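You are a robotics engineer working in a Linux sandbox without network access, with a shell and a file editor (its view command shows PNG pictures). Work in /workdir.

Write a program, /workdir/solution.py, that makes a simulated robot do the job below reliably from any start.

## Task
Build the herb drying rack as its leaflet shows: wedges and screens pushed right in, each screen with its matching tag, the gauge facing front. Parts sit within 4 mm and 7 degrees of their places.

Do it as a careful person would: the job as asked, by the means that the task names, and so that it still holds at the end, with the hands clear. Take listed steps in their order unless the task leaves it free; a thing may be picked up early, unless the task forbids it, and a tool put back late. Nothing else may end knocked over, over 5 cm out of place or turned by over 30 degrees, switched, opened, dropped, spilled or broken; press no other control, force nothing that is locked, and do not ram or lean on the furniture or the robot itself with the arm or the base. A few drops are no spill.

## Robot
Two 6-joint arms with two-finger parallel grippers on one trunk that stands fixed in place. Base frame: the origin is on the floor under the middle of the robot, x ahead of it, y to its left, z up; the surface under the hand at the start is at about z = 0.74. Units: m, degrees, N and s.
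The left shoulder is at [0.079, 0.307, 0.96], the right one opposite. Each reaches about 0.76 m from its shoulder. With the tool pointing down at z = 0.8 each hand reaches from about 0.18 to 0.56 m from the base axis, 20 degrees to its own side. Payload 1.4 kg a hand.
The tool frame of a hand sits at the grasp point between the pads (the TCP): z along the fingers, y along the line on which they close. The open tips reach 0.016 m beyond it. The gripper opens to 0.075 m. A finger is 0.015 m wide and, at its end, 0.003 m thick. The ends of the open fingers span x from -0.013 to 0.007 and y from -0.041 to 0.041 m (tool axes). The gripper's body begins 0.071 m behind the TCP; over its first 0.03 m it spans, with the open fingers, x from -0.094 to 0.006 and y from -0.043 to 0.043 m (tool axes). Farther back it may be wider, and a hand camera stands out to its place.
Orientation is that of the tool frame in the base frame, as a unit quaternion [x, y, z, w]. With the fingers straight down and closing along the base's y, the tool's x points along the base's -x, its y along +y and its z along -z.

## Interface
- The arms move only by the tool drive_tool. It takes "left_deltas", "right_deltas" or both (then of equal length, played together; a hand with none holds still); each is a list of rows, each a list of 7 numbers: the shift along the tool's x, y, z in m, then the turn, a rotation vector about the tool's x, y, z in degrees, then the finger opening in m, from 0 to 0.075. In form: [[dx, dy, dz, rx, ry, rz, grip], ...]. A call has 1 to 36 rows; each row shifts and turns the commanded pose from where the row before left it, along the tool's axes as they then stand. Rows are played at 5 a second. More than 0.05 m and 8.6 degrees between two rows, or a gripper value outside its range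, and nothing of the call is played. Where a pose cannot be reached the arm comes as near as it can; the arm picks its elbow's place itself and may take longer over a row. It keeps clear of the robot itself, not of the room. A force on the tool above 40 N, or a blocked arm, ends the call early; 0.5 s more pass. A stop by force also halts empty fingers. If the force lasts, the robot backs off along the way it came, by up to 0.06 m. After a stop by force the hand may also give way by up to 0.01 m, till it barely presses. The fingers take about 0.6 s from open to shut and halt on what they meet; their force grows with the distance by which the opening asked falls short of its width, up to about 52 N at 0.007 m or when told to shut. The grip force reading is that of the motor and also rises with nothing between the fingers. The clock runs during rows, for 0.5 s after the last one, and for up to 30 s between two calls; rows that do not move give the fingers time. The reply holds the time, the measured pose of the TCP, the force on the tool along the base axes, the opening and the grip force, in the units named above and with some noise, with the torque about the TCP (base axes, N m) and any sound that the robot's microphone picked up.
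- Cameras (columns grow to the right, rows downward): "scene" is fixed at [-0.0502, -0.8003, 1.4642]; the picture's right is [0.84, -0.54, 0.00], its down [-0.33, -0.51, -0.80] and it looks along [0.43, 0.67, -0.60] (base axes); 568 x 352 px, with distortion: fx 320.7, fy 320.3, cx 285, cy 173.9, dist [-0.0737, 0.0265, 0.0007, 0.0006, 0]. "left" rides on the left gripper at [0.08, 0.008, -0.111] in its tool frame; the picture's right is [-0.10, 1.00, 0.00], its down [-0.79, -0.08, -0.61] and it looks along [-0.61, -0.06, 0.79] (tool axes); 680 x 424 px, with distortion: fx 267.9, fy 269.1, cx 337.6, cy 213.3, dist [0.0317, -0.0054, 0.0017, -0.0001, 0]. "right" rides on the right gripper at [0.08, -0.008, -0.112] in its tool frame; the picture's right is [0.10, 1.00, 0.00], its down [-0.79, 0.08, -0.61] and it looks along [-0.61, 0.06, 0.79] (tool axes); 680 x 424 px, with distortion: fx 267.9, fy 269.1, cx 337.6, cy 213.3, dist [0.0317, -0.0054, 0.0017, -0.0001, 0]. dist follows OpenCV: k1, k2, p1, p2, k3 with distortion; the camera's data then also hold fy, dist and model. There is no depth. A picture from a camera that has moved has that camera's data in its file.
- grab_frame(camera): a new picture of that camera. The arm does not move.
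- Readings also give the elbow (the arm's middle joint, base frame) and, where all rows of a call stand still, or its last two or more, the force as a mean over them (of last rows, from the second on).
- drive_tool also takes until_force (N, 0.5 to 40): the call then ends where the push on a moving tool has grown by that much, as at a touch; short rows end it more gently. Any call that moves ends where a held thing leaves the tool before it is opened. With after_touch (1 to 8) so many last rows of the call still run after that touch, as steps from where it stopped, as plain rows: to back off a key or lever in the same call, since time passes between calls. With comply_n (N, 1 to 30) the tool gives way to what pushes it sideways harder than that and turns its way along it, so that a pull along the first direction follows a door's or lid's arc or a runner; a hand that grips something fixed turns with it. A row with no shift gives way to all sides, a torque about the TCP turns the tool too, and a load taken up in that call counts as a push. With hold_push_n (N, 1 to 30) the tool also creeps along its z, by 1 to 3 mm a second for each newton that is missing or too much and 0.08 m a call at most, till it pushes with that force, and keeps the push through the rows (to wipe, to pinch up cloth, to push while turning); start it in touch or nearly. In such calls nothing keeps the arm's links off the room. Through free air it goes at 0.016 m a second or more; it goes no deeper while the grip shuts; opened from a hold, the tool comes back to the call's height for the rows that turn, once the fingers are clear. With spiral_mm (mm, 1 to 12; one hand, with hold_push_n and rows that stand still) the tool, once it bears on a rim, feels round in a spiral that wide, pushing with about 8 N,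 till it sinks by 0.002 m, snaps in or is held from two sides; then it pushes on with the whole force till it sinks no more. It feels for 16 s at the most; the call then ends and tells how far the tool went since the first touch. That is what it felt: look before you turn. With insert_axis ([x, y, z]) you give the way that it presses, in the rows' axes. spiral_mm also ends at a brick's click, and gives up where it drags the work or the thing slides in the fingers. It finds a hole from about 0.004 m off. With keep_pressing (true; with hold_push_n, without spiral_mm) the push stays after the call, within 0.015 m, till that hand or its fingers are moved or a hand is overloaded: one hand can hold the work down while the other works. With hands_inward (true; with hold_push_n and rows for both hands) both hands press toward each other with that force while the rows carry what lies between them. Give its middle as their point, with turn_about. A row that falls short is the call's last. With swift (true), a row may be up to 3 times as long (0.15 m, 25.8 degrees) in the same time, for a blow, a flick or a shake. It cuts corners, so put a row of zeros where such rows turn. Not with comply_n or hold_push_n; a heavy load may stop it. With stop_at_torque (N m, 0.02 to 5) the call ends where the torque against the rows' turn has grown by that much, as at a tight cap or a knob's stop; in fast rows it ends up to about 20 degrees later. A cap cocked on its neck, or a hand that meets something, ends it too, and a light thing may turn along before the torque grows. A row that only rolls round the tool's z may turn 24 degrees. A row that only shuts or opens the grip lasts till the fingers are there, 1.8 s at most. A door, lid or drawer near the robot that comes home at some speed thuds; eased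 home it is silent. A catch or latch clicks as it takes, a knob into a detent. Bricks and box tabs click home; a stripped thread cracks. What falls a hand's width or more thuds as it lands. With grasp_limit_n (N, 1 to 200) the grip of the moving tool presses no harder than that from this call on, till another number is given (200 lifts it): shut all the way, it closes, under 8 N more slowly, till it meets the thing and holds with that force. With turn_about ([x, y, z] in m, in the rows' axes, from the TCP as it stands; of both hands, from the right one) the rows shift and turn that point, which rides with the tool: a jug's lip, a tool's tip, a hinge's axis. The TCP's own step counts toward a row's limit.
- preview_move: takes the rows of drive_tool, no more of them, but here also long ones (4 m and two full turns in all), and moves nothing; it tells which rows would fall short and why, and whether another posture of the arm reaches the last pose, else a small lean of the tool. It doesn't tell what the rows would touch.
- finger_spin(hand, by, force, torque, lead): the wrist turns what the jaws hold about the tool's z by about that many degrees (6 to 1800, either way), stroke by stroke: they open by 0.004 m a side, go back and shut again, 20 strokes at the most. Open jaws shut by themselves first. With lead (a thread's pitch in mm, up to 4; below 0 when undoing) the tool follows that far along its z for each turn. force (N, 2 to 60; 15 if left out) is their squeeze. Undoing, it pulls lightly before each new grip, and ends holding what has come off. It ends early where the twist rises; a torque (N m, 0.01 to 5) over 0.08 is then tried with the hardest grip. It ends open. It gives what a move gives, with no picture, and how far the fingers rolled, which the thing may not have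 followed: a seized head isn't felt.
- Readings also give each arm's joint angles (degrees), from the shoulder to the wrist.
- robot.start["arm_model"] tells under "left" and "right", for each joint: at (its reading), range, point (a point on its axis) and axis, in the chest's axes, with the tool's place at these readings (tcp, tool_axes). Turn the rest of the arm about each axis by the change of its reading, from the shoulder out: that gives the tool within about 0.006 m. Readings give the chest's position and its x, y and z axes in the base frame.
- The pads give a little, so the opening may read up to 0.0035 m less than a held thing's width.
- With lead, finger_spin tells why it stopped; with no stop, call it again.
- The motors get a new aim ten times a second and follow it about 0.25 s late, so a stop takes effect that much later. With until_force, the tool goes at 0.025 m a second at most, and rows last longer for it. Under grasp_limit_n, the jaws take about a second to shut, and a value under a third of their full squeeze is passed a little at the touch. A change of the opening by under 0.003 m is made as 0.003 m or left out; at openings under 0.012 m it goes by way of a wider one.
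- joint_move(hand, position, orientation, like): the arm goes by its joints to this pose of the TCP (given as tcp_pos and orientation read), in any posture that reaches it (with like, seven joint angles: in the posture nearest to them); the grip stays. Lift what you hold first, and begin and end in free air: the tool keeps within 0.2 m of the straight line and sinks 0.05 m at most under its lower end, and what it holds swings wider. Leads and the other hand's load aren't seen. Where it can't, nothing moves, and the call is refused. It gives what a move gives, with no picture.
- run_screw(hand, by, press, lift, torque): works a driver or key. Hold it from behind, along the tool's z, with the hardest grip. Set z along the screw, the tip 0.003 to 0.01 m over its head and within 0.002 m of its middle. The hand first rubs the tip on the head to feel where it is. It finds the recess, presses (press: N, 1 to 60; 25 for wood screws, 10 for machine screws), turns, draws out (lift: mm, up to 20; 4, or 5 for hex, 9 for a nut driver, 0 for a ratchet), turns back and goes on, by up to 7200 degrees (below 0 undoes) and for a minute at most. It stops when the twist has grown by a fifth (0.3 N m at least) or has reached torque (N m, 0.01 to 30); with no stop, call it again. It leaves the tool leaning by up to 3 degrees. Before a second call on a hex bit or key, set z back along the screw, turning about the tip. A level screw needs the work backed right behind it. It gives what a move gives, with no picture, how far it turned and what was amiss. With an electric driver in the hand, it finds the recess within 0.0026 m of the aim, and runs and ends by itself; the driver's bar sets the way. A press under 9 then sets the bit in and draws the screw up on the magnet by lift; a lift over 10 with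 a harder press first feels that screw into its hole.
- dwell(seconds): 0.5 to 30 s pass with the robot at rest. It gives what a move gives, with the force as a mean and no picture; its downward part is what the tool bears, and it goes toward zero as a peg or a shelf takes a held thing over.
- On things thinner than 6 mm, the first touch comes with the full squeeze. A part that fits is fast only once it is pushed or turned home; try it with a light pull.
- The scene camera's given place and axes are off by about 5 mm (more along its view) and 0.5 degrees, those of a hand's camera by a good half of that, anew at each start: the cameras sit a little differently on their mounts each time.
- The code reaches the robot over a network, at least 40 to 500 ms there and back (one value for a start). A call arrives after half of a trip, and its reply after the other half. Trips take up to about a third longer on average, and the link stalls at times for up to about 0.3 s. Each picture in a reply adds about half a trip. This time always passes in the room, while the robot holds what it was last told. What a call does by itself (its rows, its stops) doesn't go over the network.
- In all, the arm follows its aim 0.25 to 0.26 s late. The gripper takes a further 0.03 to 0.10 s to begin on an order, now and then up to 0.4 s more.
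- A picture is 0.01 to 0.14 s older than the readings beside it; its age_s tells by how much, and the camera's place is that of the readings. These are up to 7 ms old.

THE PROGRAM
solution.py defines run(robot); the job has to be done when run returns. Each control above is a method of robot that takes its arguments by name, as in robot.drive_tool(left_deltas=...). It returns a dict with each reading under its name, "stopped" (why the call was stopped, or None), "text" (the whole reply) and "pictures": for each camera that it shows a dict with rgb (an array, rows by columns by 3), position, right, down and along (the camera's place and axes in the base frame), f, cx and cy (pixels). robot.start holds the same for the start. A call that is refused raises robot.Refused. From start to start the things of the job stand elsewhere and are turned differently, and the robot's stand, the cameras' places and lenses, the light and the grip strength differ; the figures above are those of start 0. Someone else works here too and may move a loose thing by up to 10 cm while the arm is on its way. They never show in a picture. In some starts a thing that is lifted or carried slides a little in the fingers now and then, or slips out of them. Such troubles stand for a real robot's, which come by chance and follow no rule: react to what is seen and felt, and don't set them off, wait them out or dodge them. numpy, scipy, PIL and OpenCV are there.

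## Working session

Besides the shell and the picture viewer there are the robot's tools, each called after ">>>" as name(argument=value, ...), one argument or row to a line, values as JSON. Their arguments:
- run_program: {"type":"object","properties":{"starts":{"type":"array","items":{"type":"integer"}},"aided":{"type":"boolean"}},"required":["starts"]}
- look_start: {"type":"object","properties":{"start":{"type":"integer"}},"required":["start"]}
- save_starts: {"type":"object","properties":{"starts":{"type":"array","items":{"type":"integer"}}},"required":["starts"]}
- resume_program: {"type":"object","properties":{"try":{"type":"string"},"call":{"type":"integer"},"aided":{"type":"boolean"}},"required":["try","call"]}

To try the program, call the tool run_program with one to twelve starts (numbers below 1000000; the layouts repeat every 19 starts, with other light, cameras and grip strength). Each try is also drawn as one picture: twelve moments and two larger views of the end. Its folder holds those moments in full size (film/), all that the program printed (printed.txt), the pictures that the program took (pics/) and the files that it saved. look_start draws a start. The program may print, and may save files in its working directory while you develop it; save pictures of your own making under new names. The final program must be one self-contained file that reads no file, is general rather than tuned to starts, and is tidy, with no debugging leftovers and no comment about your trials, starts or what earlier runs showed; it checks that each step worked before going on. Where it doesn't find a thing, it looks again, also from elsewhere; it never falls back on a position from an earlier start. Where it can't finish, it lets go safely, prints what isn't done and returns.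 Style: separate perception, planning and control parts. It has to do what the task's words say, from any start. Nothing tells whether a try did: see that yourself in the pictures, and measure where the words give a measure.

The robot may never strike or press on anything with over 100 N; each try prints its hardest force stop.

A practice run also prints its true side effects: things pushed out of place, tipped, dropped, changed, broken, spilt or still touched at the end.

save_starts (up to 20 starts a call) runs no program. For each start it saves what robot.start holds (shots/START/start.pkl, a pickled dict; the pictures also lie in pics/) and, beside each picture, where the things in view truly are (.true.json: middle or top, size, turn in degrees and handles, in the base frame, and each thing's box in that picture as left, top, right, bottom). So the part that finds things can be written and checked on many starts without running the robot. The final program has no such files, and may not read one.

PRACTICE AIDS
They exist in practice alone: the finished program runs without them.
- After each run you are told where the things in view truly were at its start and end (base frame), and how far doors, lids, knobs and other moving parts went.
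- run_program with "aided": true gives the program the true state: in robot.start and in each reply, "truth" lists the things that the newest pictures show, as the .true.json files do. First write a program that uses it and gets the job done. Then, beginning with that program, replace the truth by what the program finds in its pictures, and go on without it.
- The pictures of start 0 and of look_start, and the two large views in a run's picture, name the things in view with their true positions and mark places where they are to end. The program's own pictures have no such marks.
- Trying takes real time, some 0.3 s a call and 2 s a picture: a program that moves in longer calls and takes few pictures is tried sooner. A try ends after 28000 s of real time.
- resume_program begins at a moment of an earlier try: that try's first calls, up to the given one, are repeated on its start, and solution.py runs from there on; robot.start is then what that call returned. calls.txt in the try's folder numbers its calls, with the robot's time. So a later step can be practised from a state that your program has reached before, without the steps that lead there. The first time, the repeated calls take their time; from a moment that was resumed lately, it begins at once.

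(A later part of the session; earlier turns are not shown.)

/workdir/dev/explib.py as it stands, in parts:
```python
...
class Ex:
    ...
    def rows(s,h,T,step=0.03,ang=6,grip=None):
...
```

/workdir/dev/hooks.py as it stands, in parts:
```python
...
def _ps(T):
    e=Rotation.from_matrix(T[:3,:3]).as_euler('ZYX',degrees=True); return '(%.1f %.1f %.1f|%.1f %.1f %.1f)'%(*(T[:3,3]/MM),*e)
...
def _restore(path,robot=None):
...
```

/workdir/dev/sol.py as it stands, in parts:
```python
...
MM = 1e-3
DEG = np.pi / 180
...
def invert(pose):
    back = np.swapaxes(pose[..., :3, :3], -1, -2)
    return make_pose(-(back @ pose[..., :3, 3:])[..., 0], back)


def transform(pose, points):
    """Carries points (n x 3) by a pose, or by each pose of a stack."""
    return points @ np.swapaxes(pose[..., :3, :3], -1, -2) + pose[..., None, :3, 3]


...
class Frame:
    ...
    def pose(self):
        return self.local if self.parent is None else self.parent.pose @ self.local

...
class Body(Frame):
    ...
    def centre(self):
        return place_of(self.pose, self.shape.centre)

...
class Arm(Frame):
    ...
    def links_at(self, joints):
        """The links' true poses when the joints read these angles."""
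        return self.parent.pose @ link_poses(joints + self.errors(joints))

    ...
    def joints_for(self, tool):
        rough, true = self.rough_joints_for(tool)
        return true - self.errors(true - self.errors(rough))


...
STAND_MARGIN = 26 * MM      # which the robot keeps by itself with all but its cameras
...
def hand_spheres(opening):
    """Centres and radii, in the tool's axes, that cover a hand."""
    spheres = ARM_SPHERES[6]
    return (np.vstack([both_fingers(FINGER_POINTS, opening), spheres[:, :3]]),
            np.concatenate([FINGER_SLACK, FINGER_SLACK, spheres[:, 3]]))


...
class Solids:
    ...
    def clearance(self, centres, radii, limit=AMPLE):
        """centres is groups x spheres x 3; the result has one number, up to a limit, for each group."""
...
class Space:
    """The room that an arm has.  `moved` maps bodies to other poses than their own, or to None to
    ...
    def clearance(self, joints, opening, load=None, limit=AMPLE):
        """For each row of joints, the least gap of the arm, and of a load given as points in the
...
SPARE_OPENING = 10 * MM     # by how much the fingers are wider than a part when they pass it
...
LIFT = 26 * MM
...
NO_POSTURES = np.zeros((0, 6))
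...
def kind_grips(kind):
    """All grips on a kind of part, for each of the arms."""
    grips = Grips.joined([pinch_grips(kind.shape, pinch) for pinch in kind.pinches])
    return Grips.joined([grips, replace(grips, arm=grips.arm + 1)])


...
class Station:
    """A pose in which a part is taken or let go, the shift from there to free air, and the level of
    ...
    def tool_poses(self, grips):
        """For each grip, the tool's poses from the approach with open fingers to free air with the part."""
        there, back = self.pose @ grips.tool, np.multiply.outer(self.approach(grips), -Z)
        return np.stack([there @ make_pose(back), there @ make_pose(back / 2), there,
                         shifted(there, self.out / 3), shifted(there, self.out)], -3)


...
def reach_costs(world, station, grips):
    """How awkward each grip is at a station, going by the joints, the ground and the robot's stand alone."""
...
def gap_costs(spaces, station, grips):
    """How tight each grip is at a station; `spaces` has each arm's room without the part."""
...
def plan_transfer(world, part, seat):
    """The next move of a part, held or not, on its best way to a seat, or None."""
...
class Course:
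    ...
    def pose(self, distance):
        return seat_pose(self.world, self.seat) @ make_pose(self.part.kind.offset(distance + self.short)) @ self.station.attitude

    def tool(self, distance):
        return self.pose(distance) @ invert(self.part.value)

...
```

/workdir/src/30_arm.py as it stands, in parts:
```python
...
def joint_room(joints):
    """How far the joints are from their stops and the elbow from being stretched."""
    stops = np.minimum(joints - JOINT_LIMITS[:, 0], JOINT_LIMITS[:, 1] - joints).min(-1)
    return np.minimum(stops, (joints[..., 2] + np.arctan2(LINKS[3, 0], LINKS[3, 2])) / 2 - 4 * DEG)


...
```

```bash
cd /workdir; for r in 037_start15 042_start34 043_start34 044_start34 049_start129 054_start148 038_start4 042_start23 045_start99 049_start118; do echo "== $r"; ./lb $r | grep -i "plan wedge\|no way\|shove\|ERR wedge" | cut -c1-170 | head -14; ls runs/$r | grep ck_ | tr '\n' ' '; echo; done; cat dev/h1.py | head -30
```

```text
== 037_start15
c145 plan wedge r14 c1.10 (-144 -402 28|-8 25 -0) > (74 -46 248|-89 25 0) short 19
c145 plan wedge None
c216 plan wedge r13 c3.00 (-203 -301 9|-15 24 -0) > (-92 -376 21|89 25 0)
c234 ERR wedge [-1. 2.1 -2.1] tilt 90/90
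c234 plan wedge r13 c1.05 (-92 -380 18|-90 40 -0) > (60 42 242|0 -50 -0) short 19
c238 ERR wedge [-0.8 2.2 -2.2] tilt 90/90
c244 ERR wedge [-1.2 1.9 -2.3] tilt 87/93
c2572 !! Setback no way was found to handle the chamomile tag
c2573 !! Setback no way was found to handle the chamomile tag
c2574 !! Setback no way was found to handle the chamomile tag
ck_00_c42.pkl ck_01_c82.pkl ck_02_c112.pkl ck_03_c145.pkl ck_04_c216.pkl ck_05_c301.pkl ck_06_c386.pkl ck_07_c442.pkl ck_08_c479.pkl ck_09_c548.pkl ck_10_c606.pkl ck_11_c637.pkl ck_12_c671.pkl ck_13_c705.pkl ck_drift_c127.pkl ck_path142_c388.pkl ck_path205_c514.pkl ck_path210_c516.pkl ck_path215_c516.pkl ck_path219_c516.pkl ck_path224_c516.pkl ck_path232_c523.pkl ck_path235_c523.pkl ck_path238_c523.pkl ck_path242_c523.pkl ck_path245_c523.pkl ck_path248_c523.pkl ck_path252_c523.pkl ck_path256_c523.pkl ck_path259_c523.pkl ck_path263_c524.pkl ck_path268_c526.pkl ck_path51_c95.pkl ck_path540_c876.pkl ck_path544_c876.pkl ck_round_c2574.pkl ck_round_c741.pkl 
== 042_start34
c227 plan wedge None
c227 plan wedge r14 c1.09 (-145 -403 28|-7 25 -0) > (74 -46 248|-90 25 0) short 19
c295 plan wedge r13 c2.66 (-203 -301 9|-14 14 -0) > (-80 21 21|73 15 0)
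c317 plan wedge l13 c1.15 (-82 18 20|-105 10 2) > (59 42 239|-0 -79 0) short 19
c885 !! Setback no way was found to handle the gauge
c896 !! Setback no way was found to handle the gauge
c907 !! Setback no way was found to handle the gauge
c918 !! Setback no way was found to handle the gauge
ck_00_c40.pkl ck_01_c158.pkl ck_02_c188.pkl ck_03_c227.pkl ck_04_c295.pkl ck_05_c445.pkl ck_06_c496.pkl ck_07_c589.pkl ck_08_c628.pkl ck_09_c655.pkl ck_10_c715.pkl ck_11_c747.pkl ck_12_c777.pkl ck_13_c810.pkl ck_path228_c568.pkl ck_path361_c792.pkl ck_path502_c1001.pkl ck_round_c1017.pkl ck_round_c989.pkl 
== 043_start34

== 044_start34
ck_00_c40.pkl ck_01_c74.pkl ck_stop_c111.pkl 
== 049_start129
c171 plan wedge r14 c1.12 (-152 -401 26|-8 25 -0) > (74 -38 246|-89 25 0) short 19
c171 plan wedge None
c232 plan wedge r13 c3.27 (-203 -300 9|-15 14 -0) > (-143 -87 21|76 15 0)
c268 plan wedge r13 c2.21 (-142 -90 36|75 15 -0) > (-36 -364 20|85 15 0)
c277 plan wedge r13 c0.98 (-38 -370 19|-93 40 1) > (61 42 241|-0 -50 0) short 19
ck_00_c65.pkl ck_01_c102.pkl ck_02_c134.pkl ck_03_c171.pkl ck_04_c232.pkl ck_05_c346.pkl ck_06_c430.pkl ck_07_c487.pkl ck_08_c527.pkl ck_09_c583.pkl ck_10_c639.pkl ck_11_c694.pkl ck_12_c728.pkl ck_13_c774.pkl ck_path212_c445.pkl ck_path230_c467.pkl ck_path235_c467.pkl ck_path241_c467.pkl ck_path313_c564.pkl ck_path318_c564.pkl ck_path323_c564.pkl ck_round_c806.pkl ck_round_c834.pkl 
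== 054_start148
c156 plan wedge r14 c1.11 (-152 -401 26|-8 25 -0) > (73 -38 246|-89 25 0) short 19
c156 plan wedge None
c229 plan wedge None
c229 plan wedge None
c229 !! Setback no way was found to handle the wedge
c240 plan wedge None
c240 plan wedge None
c240 !! Setback no way was found to handle the wedge
c251 plan wedge None
c251 plan wedge None
c251 !! Setback no way was found to handle the wedge
c262 plan wedge None
c262 plan wedge None
c262 !! Setback no way was found to handle the wedge
ck_00_c42.pkl ck_01_c76.pkl ck_02_c112.pkl ck_03_c156.pkl ck_round_c372.pkl 
== 038_start4
c168 plan wedge r13 c0.77 (-132 -36 25|-23 -44 0) > (69 -42 244|-0 -45 -0) short 19
c168 plan wedge r13 c2.97 (135 -462 9|99 20 0) > (-104 -91 21|-74 20 -0)
c189 ERR wedge [-1.7 -2.7 -0.5] tilt 0/2
c191 ERR wedge [-1.4 -2.7 -0.2] tilt 2/1
c239 plan wedge None
c239 !! Setback no way was found to handle the wedge
c250 plan wedge None
c250 !! Setback no way was found to handle the wedge
c261 plan wedge None
c261 !! Setback no way was found to handle the wedge
c272 plan wedge None
c272 !! Setback no way was found to handle the wedge
c283 plan wedge r24 c5.07 (131 -459 8|8 -25 -0) > (-135 87 20|-10 -25 -0)
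c306 plan wedge l13 c2.79 (-132 72 20|-100 30 -0) > (-135 50 24|-59 -60 -0)
ck_00_c42.pkl ck_01_c81.pkl ck_02_c116.pkl ck_03_c168.pkl ck_04_c239.pkl ck_05_c409.pkl ck_06_c457.pkl ck_07_c510.pkl ck_08_c564.pkl ck_09_c685.pkl ck_10_c721.pkl ck_11_c750.pkl ck_12_c785.pkl ck_13_c820.pkl ck_path274_c735.pkl ck_round_c850.pkl ck_round_c880.pkl 
== 042_start23
c173 plan wedge l13 c0.76 (-132 -36 24|-23 -50 0) > (67 -41 244|0 -50 -0) short 19
c173 plan wedge r13 c2.88 (136 -462 10|99 19 0) > (-143 52 21|-54 20 -0)
c239 plan wedge r13 c4.74 (136 -462 10|99 19 0) > (-148 -399 21|-68 20 -0)
c262 plan wedge r13 c2.50 (-149 -397 19|111 35 0) > (-119 -42 20|56 -55 -0)
c289 plan wedge l13 c0.76 (-107 -25 25|-124 -40 -0) > (68 42 245|-0 -40 0) short 19
ck_00_c68.pkl ck_01_c99.pkl ck_02_c128.pkl ck_03_c173.pkl ck_04_c239.pkl ck_05_c360.pkl ck_06_c396.pkl ck_07_c424.pkl ck_08_c461.pkl ck_09_c514.pkl ck_10_c543.pkl ck_11_c576.pkl ck_12_c614.pkl ck_13_c685.pkl ck_path282_c560.pkl ck_round_c725.pkl ck_round_c777.pkl ck_round_c805.pkl 
== 045_start99
c173 plan wedge l13 c0.82 (-132 -37 23|-24 -55 0) > (66 -42 244|0 -55 -0) short 19
c173 plan wedge r13 c2.87 (135 -462 9|98 19 0) > (-149 -90 21|-67 20 -0)
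c252 plan wedge None
c252 !! Setback no way was found to handle the wedge
c263 plan wedge None
c263 !! Setback no way was found to handle the wedge
c274 plan wedge r13 c4.49 (136 -463 9|98 19 -0) > (-67 -400 21|81 20 -0)
c297 ERR wedge [-1.1 1.9 -4. ] tilt 90/90
c297 plan wedge r13 c2.95 (-69 -406 16|-98 40 1) > (-129 -19 24|105 -50 -0)
c301 ERR wedge [-1.2 2.3 -3.9] tilt 90/90
c307 ERR wedge [-1.6 1.5 -3.3] tilt 87/90
c310 ERR wedge [ 0.1 3.6 -1. ] tilt 0/3
c318 ERR wedge [-0.3 3. -0.6] tilt 0/0
c318 plan wedge l13 c0.76 (-135 -1 25|-75 -39 -0) > (68 40 245|-0 -40 0) short 19
ck_00_c40.pkl ck_01_c82.pkl ck_02_c122.pkl ck_03_c173.pkl ck_04_c252.pkl ck_05_c387.pkl ck_06_c419.pkl ck_07_c518.pkl ck_08_c553.pkl ck_09_c620.pkl ck_10_c658.pkl ck_11_c721.pkl ck_12_c784.pkl ck_13_c868.pkl ck_path182_c434.pkl ck_path195_c442.pkl ck_path199_c442.pkl ck_round_c912.pkl ck_round_c941.pkl 
== 049_start118
c162 plan wedge l13 c0.76 (-132 -36 24|-24 -50 0) > (67 -42 244|-0 -49 0) short 19
c162 plan wedge r13 c2.93 (137 -463 9|98 20 0) > (-135 -322 21|-82 20 -0)
c231 plan wedge None
c242 !! Setback no way was found to handle the wedge
c256 plan wedge None
c266 !! Setback no way was found to handle the wedge
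c280 plan wedge r13 c5.20 (41 -449 10|-91 10 0) > (-150 -284 21|105 10 -0)
c301 plan wedge r13 c2.73 (-153 -278 20|104 29 -1) > (-132 -38 24|57 -60 -0)
c326 plan wedge l13 c0.76 (-120 -22 25|-122 -40 -0) > (69 42 246|0 -40 -0) short 19
ck_00_c47.pkl ck_01_c83.pkl ck_02_c113.pkl ck_03_c162.pkl ck_04_c231.pkl ck_05_c402.pkl ck_06_c431.pkl ck_07_c493.pkl ck_08_c526.pkl ck_09_c587.pkl ck_10_c621.pkl ck_11_c684.pkl ck_12_c719.pkl ck_13_c776.pkl ck_path84_c139.pkl ck_round_c810.pkl ck_round_c839.pkl 
from rp import *
import rp
_D=rp._D; _D.save=False
run='052_start213'
w,arm,pic=load(run,45); p=[p for p in w.parts if p.name=='side frame' and p.seat is None][0]; w.lose(p)
pics={n:saved_picture(w,run,n) for n in range(46,57)}
def show(T): return np.round(T[:3,3]*1e3,1),np.round(Rotation.from_matrix(T[:3,:3]).as_euler('ZYX',degrees=True),1)
T=make_pose(np.array([-34.4,499.7,1.0])*MM,Rotation.from_euler('ZYX',[-85.5,0,-90],degrees=True).as_matrix())
for k in range(53,57):
    close=[pics[n] for n in range(53,k+1)]
    f=best_place(w,p,close,[pics[n] for n in (50,51,52)],place_of(T,p.shape.centre)); print(k,'best %.2f %.2f'%(f.edges,f.score),show(p.pose))grep: /workdir/runs/043_start34/log.txt: No such file or directory
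```

```bash
cd /workdir; cat src/25_parts.py; sed -n 1,80p dev/hooks.py
```

```text
@dataclass
class Pinch:
    """A pair of faces to hold: their normal and distance, spots between them, as x, y, z and cost,
    and whether the very tips of the fingers will do."""
    normal: np.ndarray
    width: float
    spots: list
    by_tips: bool = False


@dataclass(eq=False)
class Kind:
    """What is common to parts of one sort."""
    name: str
    shape: Shape
    pinches: list
    weight: float = 0.0                 # newtons
    way: np.ndarray = None              # in which it goes in, in its own axes
    depth: float = 0.0                  # from the mouth of its seat to the end
    tips: list = None                   # its points that have to find the way in
    rises: tuple = ((0, 0),)            # millimetres from the end, and by how many it is carried above its way there
    shortfalls: tuple = (0.0,)          # how far from the end it may be let go, to be pushed home later
    leans: tuple = (0.0,)               # angles about y at which it may be put in, to right itself
    symmetries: tuple = (np.eye(4),)
    look_alike: np.ndarray = None       # a turn that hardly changes its look, but is no symmetry
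    slack: float = 0.0                  # how far it may slide down in the fingers, unseen by their camera
    level: bool = False                 # whether it has to stay the right way up
    clamp: object = None                # what the fingers close on to squeeze it home

    @property
    def slides(self):
        """Whether it goes in level, so that its weight doesn't keep it home."""
        return self.way[2] == 0

    def offset(self, distance):
        """Where it is, in its seat's axes, on the way in at a distance from the end."""
        return np.interp(distance, *np.transpose(self.rises) * MM) * Z - distance * self.way


def frame_kind():
    spots = [(side * x, 0, z, cost) for side in (1, -1)
             for x, z, cost in ((42, 168, 0.1), (25, 171, 0.05), (42, 152, 0.1), (42, 114, 0.1))]
    pinches = [Pinch(Y, 8, spots + [(0, 0, 171, 0), (0, 0, 186, 0.1)]), Pinch(X, 30, [(0, 0, 196, 0.5)])]
    pinches += [Pinch(X, 16, [(side * 42, 0, z, 0.4) for side in (1, -1) for z in (80, 118)])]
    return Kind("side frame", frame_shape(), pinches, 0.8, -Z, 18 * MM, [(-35, 0, -18), (35, 0, -18)],
                look_alike=turn(Z, np.pi), slack=24 * MM)


def bar_kind():
    pinches = [Pinch(X, 48, [(0, y, z, abs(y) / 300) for y in range(-84, 85, 28) for z in (4, 8, 12)]),
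               Pinch(Z, 16, [(x, y, 8, 0.2 + abs(y) / 300) for x in (-15, 15) for y in (-40, 0, 40)])]
    return Kind("top bar", bar_shape(), pinches, 0.8, -Z, 35 * MM, [(0, -FRAME_OFFSET, 0), (0, FRAME_OFFSET, 0)],
                symmetries=(np.eye(4), turn(Z, np.pi)), level=True)


def wedge_kind():
    pinches = [Pinch(X, 13, [(-12, y, z, 0) for y in (-4, 0, 4) for z in (15, 18, 20)]),
               Pinch(Y, 14, [(x, 0, z, 0) for x in (-12, -15) for z in (6, 12, 18)]),
               Pinch(Z, 24, [(-12, y, 12, 0.1) for y in (-4, 0, 4)]),
               Pinch(X, 13, [(-12, 0, z, 0) for z in (23, 25.5, 28)], True),
               Pinch(Y, 14, [(-12, 0, z, 0) for z in (20.5, 23, 25.5, 28)], True)]
    head_and_tenon = Shape([block((-32, 16), 14, (9, 19)), block((-32, 32), 8, (0, 8.5))])
    clamp = Kind("wedge and tenon", head_and_tenon, [Pinch(X, 48, [(-8, y, z, 0) for y in (-3, 0, 3) for z in (12, 14, 16)])])
    return Kind("wedge", wedge_shape(), pinches, 0.05, X, 24 * MM, [(17, 0, 4), (-5, 0, 4)],
                ((19, 0), (26, 0.8), (31, 5)), (19 * MM,), clamp=clamp)


def screen_kind(herb):
    pinches = [Pinch(Y, 14.6, [(x, 0, z, cost) for x, cost in ((-51, 0), (-56, 0.03), (-61, 0.12)) for z in (8, 10, 12)]),
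               Pinch(Y, 26, [(-50, 44, 10, 0.5)]), Pinch(X, 6, [(-37, side * 73, 10, 1.5) for side in (1, -1)])]
    return Kind(herb + " screen", screen_shape(herb), pinches, 0.6, X, 101 * MM, [(67, -66, 0), (67, 66, 0)],
                ((25, 0), (60, 4)), (0.0, 25 * MM), level=True)


def tag_kind(herb):
    pinches = [Pinch(Y, 36, [(0, 0, 20, 0), (0, 0, 23, 0.05)]),
               Pinch(X, 4, [(0, y, 21, abs(y) / 200) for y in (-11, 0, 11)] + [(0, 0, 24, 0.3)])]
    pinches += [Pinch(Y, width, [(side * x, 0, z, 0) for side in (1, -1) for x in (4.7, 5.7, 6.7, 7.7) for z in levels], True)
                for width, levels in ((36, (19, 23)), (12, (2,)))]
    return Kind(herb + " tag", tag_shape(herb), pinches, 0.03, -Z, 12 * MM, [(0, -6, 0), (0, 6, 0)], leans=(0.0, -5 * DEG, 5 * DEG))


def gauge_kind():
    pinches = [Pinch(Y, 44, [(0, 0, 40, 0)]), Pinch(X, 14, [(0, 0, 40, 0), (0, 0, 52, 0.05), (0, 12, 44, 0.1), (0, -12, 44, 0.1)])]
    pinches += [Pinch(turn(X, angle * DEG)[:3, 1], 44, [(0, 0, 40, 0.4)]) for angle in (-45, -30, -15, 15, 30, 45)]
    return Kind("gauge", gauge_shape(), pinches, 0.4, -Z, 13 * MM, [(0, -5, 0), (0, 5, 0)])


@dataclass(eq=False)
class Seat:
    """A part's place in the rack: its pose on the base, the seats of the parts that hold it, the part
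    once it is there, whether that was seen to be right, how often it was put right or sought in vain, and
    the grips that came to nothing."""
    name: str
    kind: Kind
    nominal: np.ndarray
    holders: tuple = ()
    part: object = None
    done: bool = False
    corrections: int = 0
    vain_searches: int = 0
    failed_grips: tuple = ()


def leaflet_seats():
    """The seats in the order of the leaflet's steps."""
    frame, wedge = frame_kind(), wedge_kind()
    frames = (Seat("right frame", frame, shift_mm(0, -FRAME_OFFSET, BASE_TOP)),
              Seat("left frame", frame, shift_mm(0, FRAME_OFFSET, BASE_TOP) @ turn(Z, np.pi)))
    bar = Seat("top bar", bar_kind(), shift_mm(z=BAR_UNDERSIDE), frames)
    seats = [*frames, bar]
    for side, seat in zip(("right", "left"), frames):
        pinned = seat.nominal @ shift_mm(0, -1.5, BAR_TOP - BASE_TOP) @ turn(Z, -np.pi / 2)
        seats.append(Seat(side + " wedge", wedge, pinned, (seat,)))
    for level, herb in enumerate(HERBS):
        screen = Seat(herb + " screen", screen_kind(herb), shift_mm(-16, 0, FIRST_RUNNER + level * RUNNER_PITCH), frames)
        seats += [screen, Seat(herb + " tag", tag_kind(herb), screen.nominal @ shift_mm(-48.7, 44, 4), (screen,))]
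    return [*seats, Seat("gauge", gauge_kind(), shift_mm(z=BAR_TOP - 13), (bar,))]


# Where the board's own holders keep parts, as far as they do.
HOLDER_POSES = {
    "side frame": [shift_mm(90, 337, 22), shift_mm(90, 393, 22) @ turn(Z, np.pi)],
    "nettle tag": [shift_mm(-115, 334, 5)], "calendula tag": [shift_mm(-115, 396, 5)],
    "lavender tag": [shift_mm(-45, 334, 5)], "chamomile tag": [shift_mm(-45, 396, 5)],
    "gauge": [shift_mm(80, -395, 5) @ turn(Z, quarter * np.pi / 2) for quarter in range(4)],
}


# ---- dev hooks ----
import resource as _resource, time as _time, pickle as _pickle, os as _os, sys as _sys, traceback as _tb, functools as _ft
np.set_printoptions(precision=1,suppress=True,linewidth=220)
class _D: depth=0; n=0; calls=0; t0=_time.process_time(); truth={}; robot=None; world=None; prof={}; save=True; raw=[]; out=_sys.stdout
def _log(*a): print('%5.0f c%-4d'%(_time.process_time()-_D.t0,_D.calls)+' '*_D.depth,*a,flush=True,file=_D.out)
def _short(v):
    if isinstance(v,Body): return v.name
    if isinstance(v,Arm): return v.side
    if isinstance(v,Seat): return '['+v.name+']'
    if isinstance(v,np.ndarray) and v.shape==(4,4): return _ps(v)
    if isinstance(v,(bool,np.bool_,str,type(None),int)): return str(v)
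    if isinstance(v,float): return '%.4f'%v
    return '.'
def _ps(T):
    e=Rotation.from_matrix(T[:3,:3]).as_euler('ZYX',degrees=True); return '(%.1f %.1f %.1f|%.1f %.1f %.1f)'%(*(T[:3,3]/MM),*e)
def _trace(owner,*names,quiet=False):
    for name in names:
        f=getattr(owner,name) if owner else globals()[name]
        def g(*a,_f=f,_n=name,**k):
            if not quiet: _log(_n,' '.join(s for s in map(_short,[*a,*k.values()]) if s!='.')); _D.depth+=1
            t=_time.process_time()
            for x in a:
                if isinstance(x,Part): _D.part=x
            try:
                r=_f(*a,**k)
                if not quiet and _short(r) not in('.','None'): _log('->',_short(r))
                return r
            except Setback as e:
                if not getattr(e,'told',0): _log('!! Setback',e); e.told=1
                raise
            finally:
                if not quiet: _D.depth-=1
                p=_D.prof.setdefault(_n,[0,0]); p[0]+=1; p[1]+=_time.process_time()-t
        setattr(owner,name,g) if owner else globals().__setitem__(name,g)
def _overlay(world,pic,name,sc=1.5):
    im=(255*np.clip(pic.light,0,1)**(0.75/2.2)).astype(np.uint8)[:,:,::-1]
    im=cv2.resize(im,None,fx=sc,fy=sc,interpolation=cv2.INTER_CUBIC); sight=Sight(world,pic.arm)
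    for b in world.bodies:
        if b.known:
            e=sight.visible(pic.pose,b,b.shape.edges); uv=pic.lens.pixels(transform(invert(pic.pose)@b.pose,e.points))
            f=pic.fits.get(b); col=(255,255,0) if f is None or f.score>=GOOD_FIT else (0,0,255)
            for p in (uv+.5)*sc-.5: cv2.circle(im,(int(round(p[0]*8)),int(round(p[1]*8))),5,col,-1,cv2.LINE_AA,3)
    im=np.ascontiguousarray(im[::-1,::-1]); cv2.putText(im,name,(5,18),0,0.6,(0,255,255),2); cv2.imwrite('o_'+name+'.jpg',im,[1,88])
_fuse=World.fuse
def _fuse2(self,pic,grip_unknown=False):
    before=_snapshot(_D.rig) if _D.save and hasattr(_D,'rig') else None
    hv={b:b.value for b in self.bodies if isinstance(b.parent,Arm)}; _fuse(self,pic,grip_unknown); r=pic.matched; _D.n+=1
    if before and (KEEP_ALL or not r or any(np.abs(pose_twist(invert(PAD)@b.value@invert(v)@PAD)/(MM,MM,MM,DEG,DEG,DEG)).max()>3 for b,v in hv.items()) or any(isinstance(b.parent,Arm) and b.parent is pic.arm and f.edges<0.5 for b,f in pic.fits.items())):
        before.update(rgb=_D.reply['pictures'][pic.arm.side]['rgb'],side=pic.arm.side,start=None); _pickle.dump(before,open('bad_%03d.pkl'%_D.n,'wb'))
    _log('pic',_D.n,pic.arm.side,'OK' if r else 'UNMATCHED','%.2f'%Fit.joined(pic.fits.values()).edges,' '.join('%s %.2f/%.1f/%d'%(b.name[:3]+b.name.split()[-1][0],f.edges,f.colour,f.extent) for b,f in pic.fits.items() if f.extent>(0 if b.held or b is getattr(_D,'part',None) else 100 if f.score<GOOD_FIT else 9999)))
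    if self.parts[2].seat and abs(self.parts[2].pose[1,3]-getattr(_D,'lean',0))>1*MM: _D.lean=self.parts[2].pose[1,3]; _log('    LEAN %.1f'%(_D.lean/MM))
    for b,v in hv.items():
        d=pose_twist(invert(PAD)@b.value@invert(v)@PAD)/(MM,MM,MM,DEG,DEG,DEG)
        if np.abs(d).max()>1: _log('    in hand moved',d)
    if _D.save: _overlay(self,pic,'%03d'%_D.n); _errs(self)
    return r
World.fuse=_fuse2
_TN={'wedge':'wedge key','gauge':'humidity gauge'}
def _errs(w):
    ts=[t for t in getattr(_D,'reply',{}).get('truth') or [] if isinstance(t,dict)]
    for t in ts:
        if t['name']=='rack base': _D.base=np.array(t['centre'])
    p=getattr(_D,'part',None); out=[]
    if p is None or not hasattr(_D,'base'): return
    c=getattr(_D,'course',None)
    for b in [p]+([h for h in c.holders if h is not w.base] if c and c.part is p else []):
        cand=[(w.robot.pose[:3,:3]@(t['centre']-_D.base)+w.base.centre,t) for t in ts if t['name']==_TN.get(b.name,b.name)]
        if cand and b.known:
            q,t=min(cand,key=lambda c:length(c[0]-b.centre))
            if length(q-b.centre)>3*MM or b.held and abs(t['tilt']-np.arccos(min(abs(b.pose[2,2]),1))/DEG)>2.5: out.append('%s %s tilt %.0f/%d'%(b.name[:5],(b.centre-q)/MM,np.arccos(min(abs(b.pose[2,2]),1))/DEG,t['tilt']))
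    if out: _log('    ERR',*out)
_KEYS={'time','truth','stopped','chest position','chest axes'}|{s+'_'+k for s in SIDES for k in ('tcp_pos','orientation','force','moment','grip_width','finger_force','joint angles','elbow','mean force')}|{s+" joints allow a turn about the tool's z of" for s in SIDES}
class _Robot:
    def __init__(s,r): s.r=r; s.start=r.start; s.Refused=r.Refused
    def __getattr__(s,n):
        def f(**k):
            rep=getattr(s.r,n)(**k); _D.calls+=1
            for t in rep.get('truth') or []:
                if isinstance(t,dict):
                    for k in [k for k in _D.truth if k[0]==t['name'] and k[1]<_D.calls]: del _D.truth[k]
```

```bash
cd /workdir/dev; export OMP_NUM_THREADS=1 OPENBLAS_NUM_THREADS=1; cat > k1.py <<'E'
from rp import *
import rp,time
_D=rp._D; _D.save=False
for ck in sys.argv[1:]:
    rig=rp._restore('/workdir/runs/'+ck); w=rig.world
    seat=[s for s in w.seats if s.part is None and s.kind.name=='wedge'][-1]
    p=min([p for p in w.parts if p.name=='wedge' and p.seat is None],key=lambda p:p.centre[2])
    print(ck,rp._ps(p.pose),'robot',rp._ps(w.robot.pose),'in robot',rp._ps(invert(w.robot.pose)@p.pose))
    grips=kind_grips(p.kind); st=Station(p.pose,LIFT*Z)
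    c=reach_costs(w,st,grips); ok=np.flatnonzero(np.isfinite(c))
    spaces=[Space(w,a,{p:None},NO_POSTURES) for a in w.arms]
    g=gap_costs(spaces,st,grips[ok]); good=ok[np.isfinite(g)]
    print(' grips',len(grips),'reach',len(ok),'clear',len(good),'widths',np.unique(np.round(grips.width[good]/MM),return_counts=True))
    for i,gg in list(zip(ok,g))[:0]: pass
    tot=(c[ok]+g+grips.cost[ok]); o=np.argsort(tot)[:6]
    for i in o: print('   w%.0f grip %.2f reach %.2f gap %.2f'%(grips.width[ok[i]]/MM,grips.cost[ok[i]],c[ok[i]],g[i]),rp._ps(p.pose@grips.tool[ok[i]]))
    for seed in range(3):
        w.rng=np.random.default_rng(seed); t=time.time(); tr=plan_transfer(w,p,seat); print('  seed',seed,tr and round(tr.cost,2),'%.0fs'%(time.time()-t))
E
python3 k1.py 054_start148/ck_03_c156.pkl 049_start129/ck_04_c232.pkl 049_start118/ck_04_c231.pkl 2>&1 | grep -v "^ *[0-9]* c[0-9]"
```

```text
054_start148/ck_03_c156.pkl (-191.3 -316.9 -5.3|-105.5 -0.0 90.1) robot (-402.8 22.0 -752.2|0.1 -0.0 0.0) in robot (210.7 -339.4 746.9|-105.6 -0.0 90.1)
 grips 14624 reach 109 clear 0 widths (array([], dtype=float64), array([], dtype=int64))
   w13 grip 0.42 reach 0.27 gap inf (-213.2 -298.4 -2.3|-19.0 89.9 -3.5)
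   w13 grip 0.42 reach 0.12 gap inf (-213.2 -298.4 -1.3|164.6 85.1 -180.0)
   w13 grip 0.41 reach 0.35 gap inf (-213.2 -298.4 -0.4|164.5 80.1 -180.0)
   w13 grip 0.50 reach 0.23 gap inf (-216.1 -297.6 -2.3|-19.0 89.9 -3.5)
   w13 grip 0.50 reach 0.10 gap inf (-216.1 -297.6 -1.3|164.6 85.1 -180.0)
   w13 grip 0.52 reach 0.33 gap inf (-216.1 -297.6 -0.4|164.5 80.1 -180.0)
  seed 0 None 1s
  seed 1 None 1s
  seed 2 None 1s
049_start129/ck_04_c232.pkl (-191.0 -316.6 -5.1|-105.4 -0.1 90.2) robot (-402.7 23.2 -752.3|0.1 -0.0 -0.0) in robot (211.0 -340.3 747.2|-105.5 -0.1 90.2)
 grips 14624 reach 115 clear 1 widths (array([13.]), array([1]))
   w13 grip 0.52 reach 0.00 gap 0.58 (-203.4 -300.8 9.8|164.6 -14.8 -179.9)
   w13 grip 0.42 reach 0.30 gap inf (-212.9 -298.2 -2.2|-37.8 89.8 -22.4)
   w13 grip 0.41 reach 0.43 gap inf (-212.9 -298.2 -0.2|165.0 80.2 -179.6)
   w13 grip 0.42 reach 0.15 gap inf (-213.0 -298.1 -1.2|165.4 85.2 -179.2)
   w13 grip 0.50 reach 0.13 gap inf (-215.9 -297.4 -1.2|165.4 85.2 -179.2)
   w13 grip 0.52 reach 0.41 gap inf (-215.8 -297.4 -0.2|165.0 80.2 -179.6)
  seed 0 3.41 2s
  seed 1 3.24 2s
  seed 2 3.24 2s
049_start118/ck_04_c231.pkl (122.0 -448.2 -5.1|-170.8 -0.1 -90.0) robot (-470.6 -30.2 -751.8|2.1 0.0 0.0) in robot (577.1 -439.0 746.7|-172.9 -0.1 -90.0)
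 grips 14624 reach 27 clear 14 widths (array([13., 24.]), array([7, 7]))
   w13 grip 0.55 reach 0.21 gap 0.02 (136.6 -463.2 9.5|-80.8 -20.0 179.9)
   w24 grip 0.70 reach 0.00 gap 0.20 (130.3 -459.0 8.4|-170.8 24.9 179.9)
   w24 grip 0.67 reach 0.11 gap 0.15 (131.2 -458.8 8.8|-170.8 19.9 179.9)
   w13 grip 0.52 reach 0.40 gap 0.01 (136.5 -462.2 9.7|-80.8 -15.0 179.9)
   w24 grip 0.70 reach 0.00 gap 0.26 (129.5 -459.1 7.9|-170.9 29.9 179.9)
   w24 grip 0.65 reach 0.00 gap 0.32 (128.8 -459.2 7.3|-170.9 34.9 179.9)
  seed 0 5.07 2s
  seed 1 None 1s
  seed 2 None 1s
```

```bash
cd /workdir/dev; export OMP_NUM_THREADS=1 OPENBLAS_NUM_THREADS=1; sed -n 1,75p ../src/30_arm.py; cat > k2.py <<'E'
from rp import *
import rp,time
_D=rp._D; _D.save=False
for ck in sys.argv[1:]:
    rig=rp._restore('/workdir/runs/'+ck); w=rig.world
    p=min([p for p in w.parts if p.name=='wedge' and p.seat is None],key=lambda p:p.centre[2])
    grips=kind_grips(p.kind); st=Station(p.pose,LIFT*Z); grips=grips[grips.arm==1]; arm=w.arms[1]
    T=p.pose@grips.tool; grips=grips[T[:,2,2]<-0.05]
    joints=arm.joints_for(st.tool_poses(grips)); room=joint_room(joints).min(1); keep=room>0
    grips,joints,room=grips[keep],joints[keep],room[keep]
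    sp=Space(w,arm,{p:None},NO_POSTURES); rows=[]
    for i in range(len(grips)):
        links=arm.links_at(joints[i]); pts,rad=hand_spheres(grips.width[i]+SPARE_OPENING); cam=pts[:,0]>50*MM; c=transform(links[:,6],pts)
        a=sp.solids.clearance(c,rad).min(); b=sp.stand.clearance(c[:,~cam],rad[~cam]+STAND_MARGIN).min(); d=sp.stand.clearance(c[:,cam],rad[cam]).min()
        rows.append((min(a,b,d),a,b,d,room[i],i))
    rows.sort(reverse=True)
    print(ck)
    for m,a,b,d,r,i in rows[:14]: print(' w%.0f cost %.2f solids %.1f stand %.1f cam %.1f room %.0f'%(grips.width[i]/MM,grips.cost[i],a/MM,b/MM,d/MM,r/DEG),rp._ps(p.pose@grips.tool[i]))
E
python3 k2.py 054_start148/ck_03_c156.pkl 049_start129/ck_04_c232.pkl 2>&1 | grep -v "^ *[0-9]* c[0-9]"
```

```text
# ==================================================================================================
# Arms.  Joint angles are counted from the pose with the upper arm upright and the hand ahead, and
# poses are given from the point where the first joint's axis meets the height of the shoulder.
# ==================================================================================================

SIDES = ("left", "right")
ARM_ROOTS = {"left": shift_mm(60, 300, 960), "right": shift_mm(60, -300, 960)}
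LINKS = np.array([[0, 0, 0], [20, 0, 0], [0, 0, 264], [245, 0, 60], [74, 0, 0], [0, 0, 0]]) * MM
JOINT_AXES = np.array([Z, Y, Y, Y, Z, X])
JOINT_LIMITS = np.array([[-148, 148], [-88, 118], [-88, 85], [-88, 85], [-88, 88], [-118, 118]]) * DEG
WRIST_TO_TOOL = shift_mm(166.3, 0, -44.1) @ turn(Y, np.pi / 2)
FULL_OPENING = 75 * MM


def link_poses(joints):
    """The poses of the six links and of the tool."""
    pose, poses = np.eye(4), []
    for i in range(6):
        pose = pose @ make_pose(LINKS[i]) @ turn(JOINT_AXES[i], joints[..., i])
        poses.append(pose)
    return np.stack([*poses, pose @ WRIST_TO_TOOL], -3)


def tool_pose(joints):
    return link_poses(joints)[..., 6, :, :]


def solve_joints(tool):
    """The joint angles for a tool pose; the elbow is straight where the pose is out of reach."""
    wrist = tool @ invert(WRIST_TO_TOOL)
    place = wrist[..., :3, 3]
    heading = np.arctan2(place[..., 1], place[..., 0])
    m = turn(Z, -heading) @ wrist
    swing = np.arcsin(np.clip(m[..., 1, 0], -1, 1))
    dip = np.arctan2(-m[..., 2, 0], m[..., 0, 0])
    roll = np.arctan2(-m[..., 1, 2], m[..., 1, 1])
    out = length(place[..., :2]) - LINKS[1, 0] - LINKS[4, 0] * np.cos(dip)
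    up = place[..., 2] + LINKS[4, 0] * np.sin(dip)
    upper, fore = length(LINKS[2]), length(LINKS[3])
    bend = np.arccos(np.clip((out ** 2 + up ** 2 - upper ** 2 - fore ** 2) / (2 * upper * fore), -1, 1))
    shoulder = np.arctan2(out, up) - np.arctan2(fore * np.sin(bend), upper + fore * np.cos(bend))
    elbow = bend - np.arctan2(LINKS[3, 0], LINKS[3, 2])
    return np.stack([heading, shoulder, elbow, dip - shoulder - elbow, swing, roll], -1)


def joint_room(joints):
    """How far the joints are from their stops and the elbow from being stretched."""
    stops = np.minimum(joints - JOINT_LIMITS[:, 0], JOINT_LIMITS[:, 1] - joints).min(-1)
    return np.minimum(stops, (joints[..., 2] + np.arctan2(LINKS[3, 0], LINKS[3, 2])) / 2 - 4 * DEG)


def joint_twists(poses):
    """The twist of the tool, about the arm's root, for a turn of each joint."""
    axes = (poses[..., :6, :3, :3] @ JOINT_AXES[:, :, None])[..., 0]
    return np.concatenate([np.cross(poses[..., :6, :3, 3], axes), axes], -1)


LINK_MASSES = np.array([0, 1.0, 0.9, 0.45, 0.4, 0.6])
LINK_MIDDLES = np.array([[0, 0, 0], [0, 0, 132], [122, 0, 30], [37, 0, 20], [0, 0, 0], [76, 0, -4]]) * MM


def gravity_torques(poses):
    middles = (poses[..., :6, :3, :3] @ LINK_MIDDLES[:, :, None])[..., 0] + poses[..., :6, :3, 3]
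    twists = joint_twists(poses)
    rises = twists[..., :, None, 2] + np.cross(twists[..., :, None, 3:], middles[..., None, :, :])[..., 2]
    return -9.81 * (np.triu(rises) @ LINK_MASSES)


# A joint's true angle differs from its reading by an offset, by sag under the torque that it bears,
# by backlash and by a remainder that changes from posture to posture: these are the last four rows of
# error terms.  The first row is a twist of the tool about the root, which the joints make between them,
# up to some angle, and by which the tool's place is read about right in the home pose.
ARM_ERROR_USUAL = np.concatenate([np.array([1, 0, -1.3]) * MM, np.array([
    0, -1.05, 0,
    0, 0.3, 0.15, 0, 0, 0,
054_start148/ck_03_c156.pkl
 w13 cost 0.57 solids 5.3 stand -0.6 cam 26.3 room 27 (-204.6 -300.8 9.7|164.5 -9.9 -180.0)
 w13 cost 0.52 solids 5.1 stand -0.9 cam 31.4 room 32 (-203.7 -301.0 9.6|164.5 -14.9 -180.0)
 w13 cost 0.34 solids 1.3 stand -2.0 cam 22.3 room 27 (-206.5 -300.3 5.7|164.5 -9.9 -180.0)
 w13 cost 0.60 solids 5.5 stand -2.1 cam 20.1 room 22 (-205.5 -300.5 9.8|164.5 -4.9 -180.0)
 w13 cost 0.66 solids 5.3 stand -2.5 cam 26.3 room 27 (-206.5 -300.3 9.7|164.5 -9.9 -180.0)
 w13 cost 0.60 solids 5.1 stand -2.8 cam 31.4 room 31 (-205.6 -300.5 9.6|164.5 -14.9 -180.0)
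 w13 cost 0.55 solids 5.0 stand -3.0 cam 35.4 room 36 (-204.7 -300.8 9.4|164.5 -19.9 -180.0)
 w13 cost 0.47 solids 4.9 stand -3.1 cam 38.9 room 40 (-203.8 -301.0 9.1|164.5 -24.9 -180.0)
 w13 cost 0.69 solids 5.5 stand -4.1 cam 20.1 room 22 (-207.4 -300.0 9.8|164.5 -4.9 -180.0)
 w13 cost 0.42 solids 1.3 stand -4.8 cam 22.3 room 26 (-209.4 -299.5 5.7|164.5 -9.9 -180.0)
 w13 cost 0.37 solids 1.5 stand -5.2 cam 16.1 room 22 (-207.4 -300.0 5.8|164.5 -4.9 -180.0)
 w13 cost 0.34 solids 0.7 stand -6.0 cam 15.3 room 22 (-207.8 -299.9 5.0|164.5 -4.9 -180.0)
 w13 cost 0.40 solids 0.7 stand -6.4 cam 15.3 room 21 (-209.8 -299.4 5.0|164.5 -4.9 -180.0)
 w13 cost 0.49 solids 1.5 stand -6.9 cam 16.1 room 21 (-210.3 -299.2 5.8|164.5 -4.9 -180.0)
049_start129/ck_04_c232.pkl
 w13 cost 0.57 solids 5.4 stand -0.3 cam 26.4 room 27 (-204.3 -300.5 9.9|164.6 -9.8 -179.9)
 w13 cost 0.52 solids 5.3 stand -0.6 cam 31.6 room 32 (-203.4 -300.8 9.8|164.6 -14.8 -179.9)
 w13 cost 0.34 solids 1.4 stand -1.7 cam 22.4 room 26 (-206.3 -300.0 5.9|164.6 -9.8 -179.9)
 w13 cost 0.60 solids 5.6 stand -1.9 cam 20.2 room 22 (-205.3 -300.3 9.9|164.6 -4.8 -179.9)
 w13 cost 0.66 solids 5.4 stand -2.2 cam 26.4 room 26 (-206.3 -300.0 9.9|164.6 -9.8 -179.9)
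 w13 cost 0.60 solids 5.2 stand -2.5 cam 31.6 room 31 (-205.3 -300.2 9.8|164.6 -14.8 -179.9)
 w13 cost 0.55 solids 5.1 stand -2.7 cam 35.5 room 36 (-204.4 -300.5 9.6|164.6 -19.8 -179.9)
 w13 cost 0.47 solids 5.1 stand -2.8 cam 39.1 room 40 (-203.6 -300.7 9.3|164.6 -24.8 -179.9)
 w13 cost 0.69 solids 5.6 stand -3.8 cam 20.2 room 22 (-207.2 -299.7 9.9|164.6 -4.8 -179.9)
 w13 cost 0.42 solids 1.4 stand -4.5 cam 22.4 room 26 (-209.2 -299.2 5.9|164.6 -9.8 -179.9)
 w13 cost 0.37 solids 1.6 stand -5.0 cam 16.2 room 22 (-207.2 -299.7 5.9|164.6 -4.8 -179.9)
 w13 cost 0.34 solids 0.8 stand -5.8 cam 15.4 room 21 (-207.6 -299.6 5.1|164.6 -4.8 -179.9)
 w13 cost 0.40 solids 0.8 stand -6.2 cam 15.4 room 21 (-209.5 -299.1 5.1|164.6 -4.8 -179.9)
 w13 cost 0.49 solids 1.6 stand -6.7 cam 16.2 room 21 (-210.1 -298.9 5.9|164.6 -4.8 -179.9)
```

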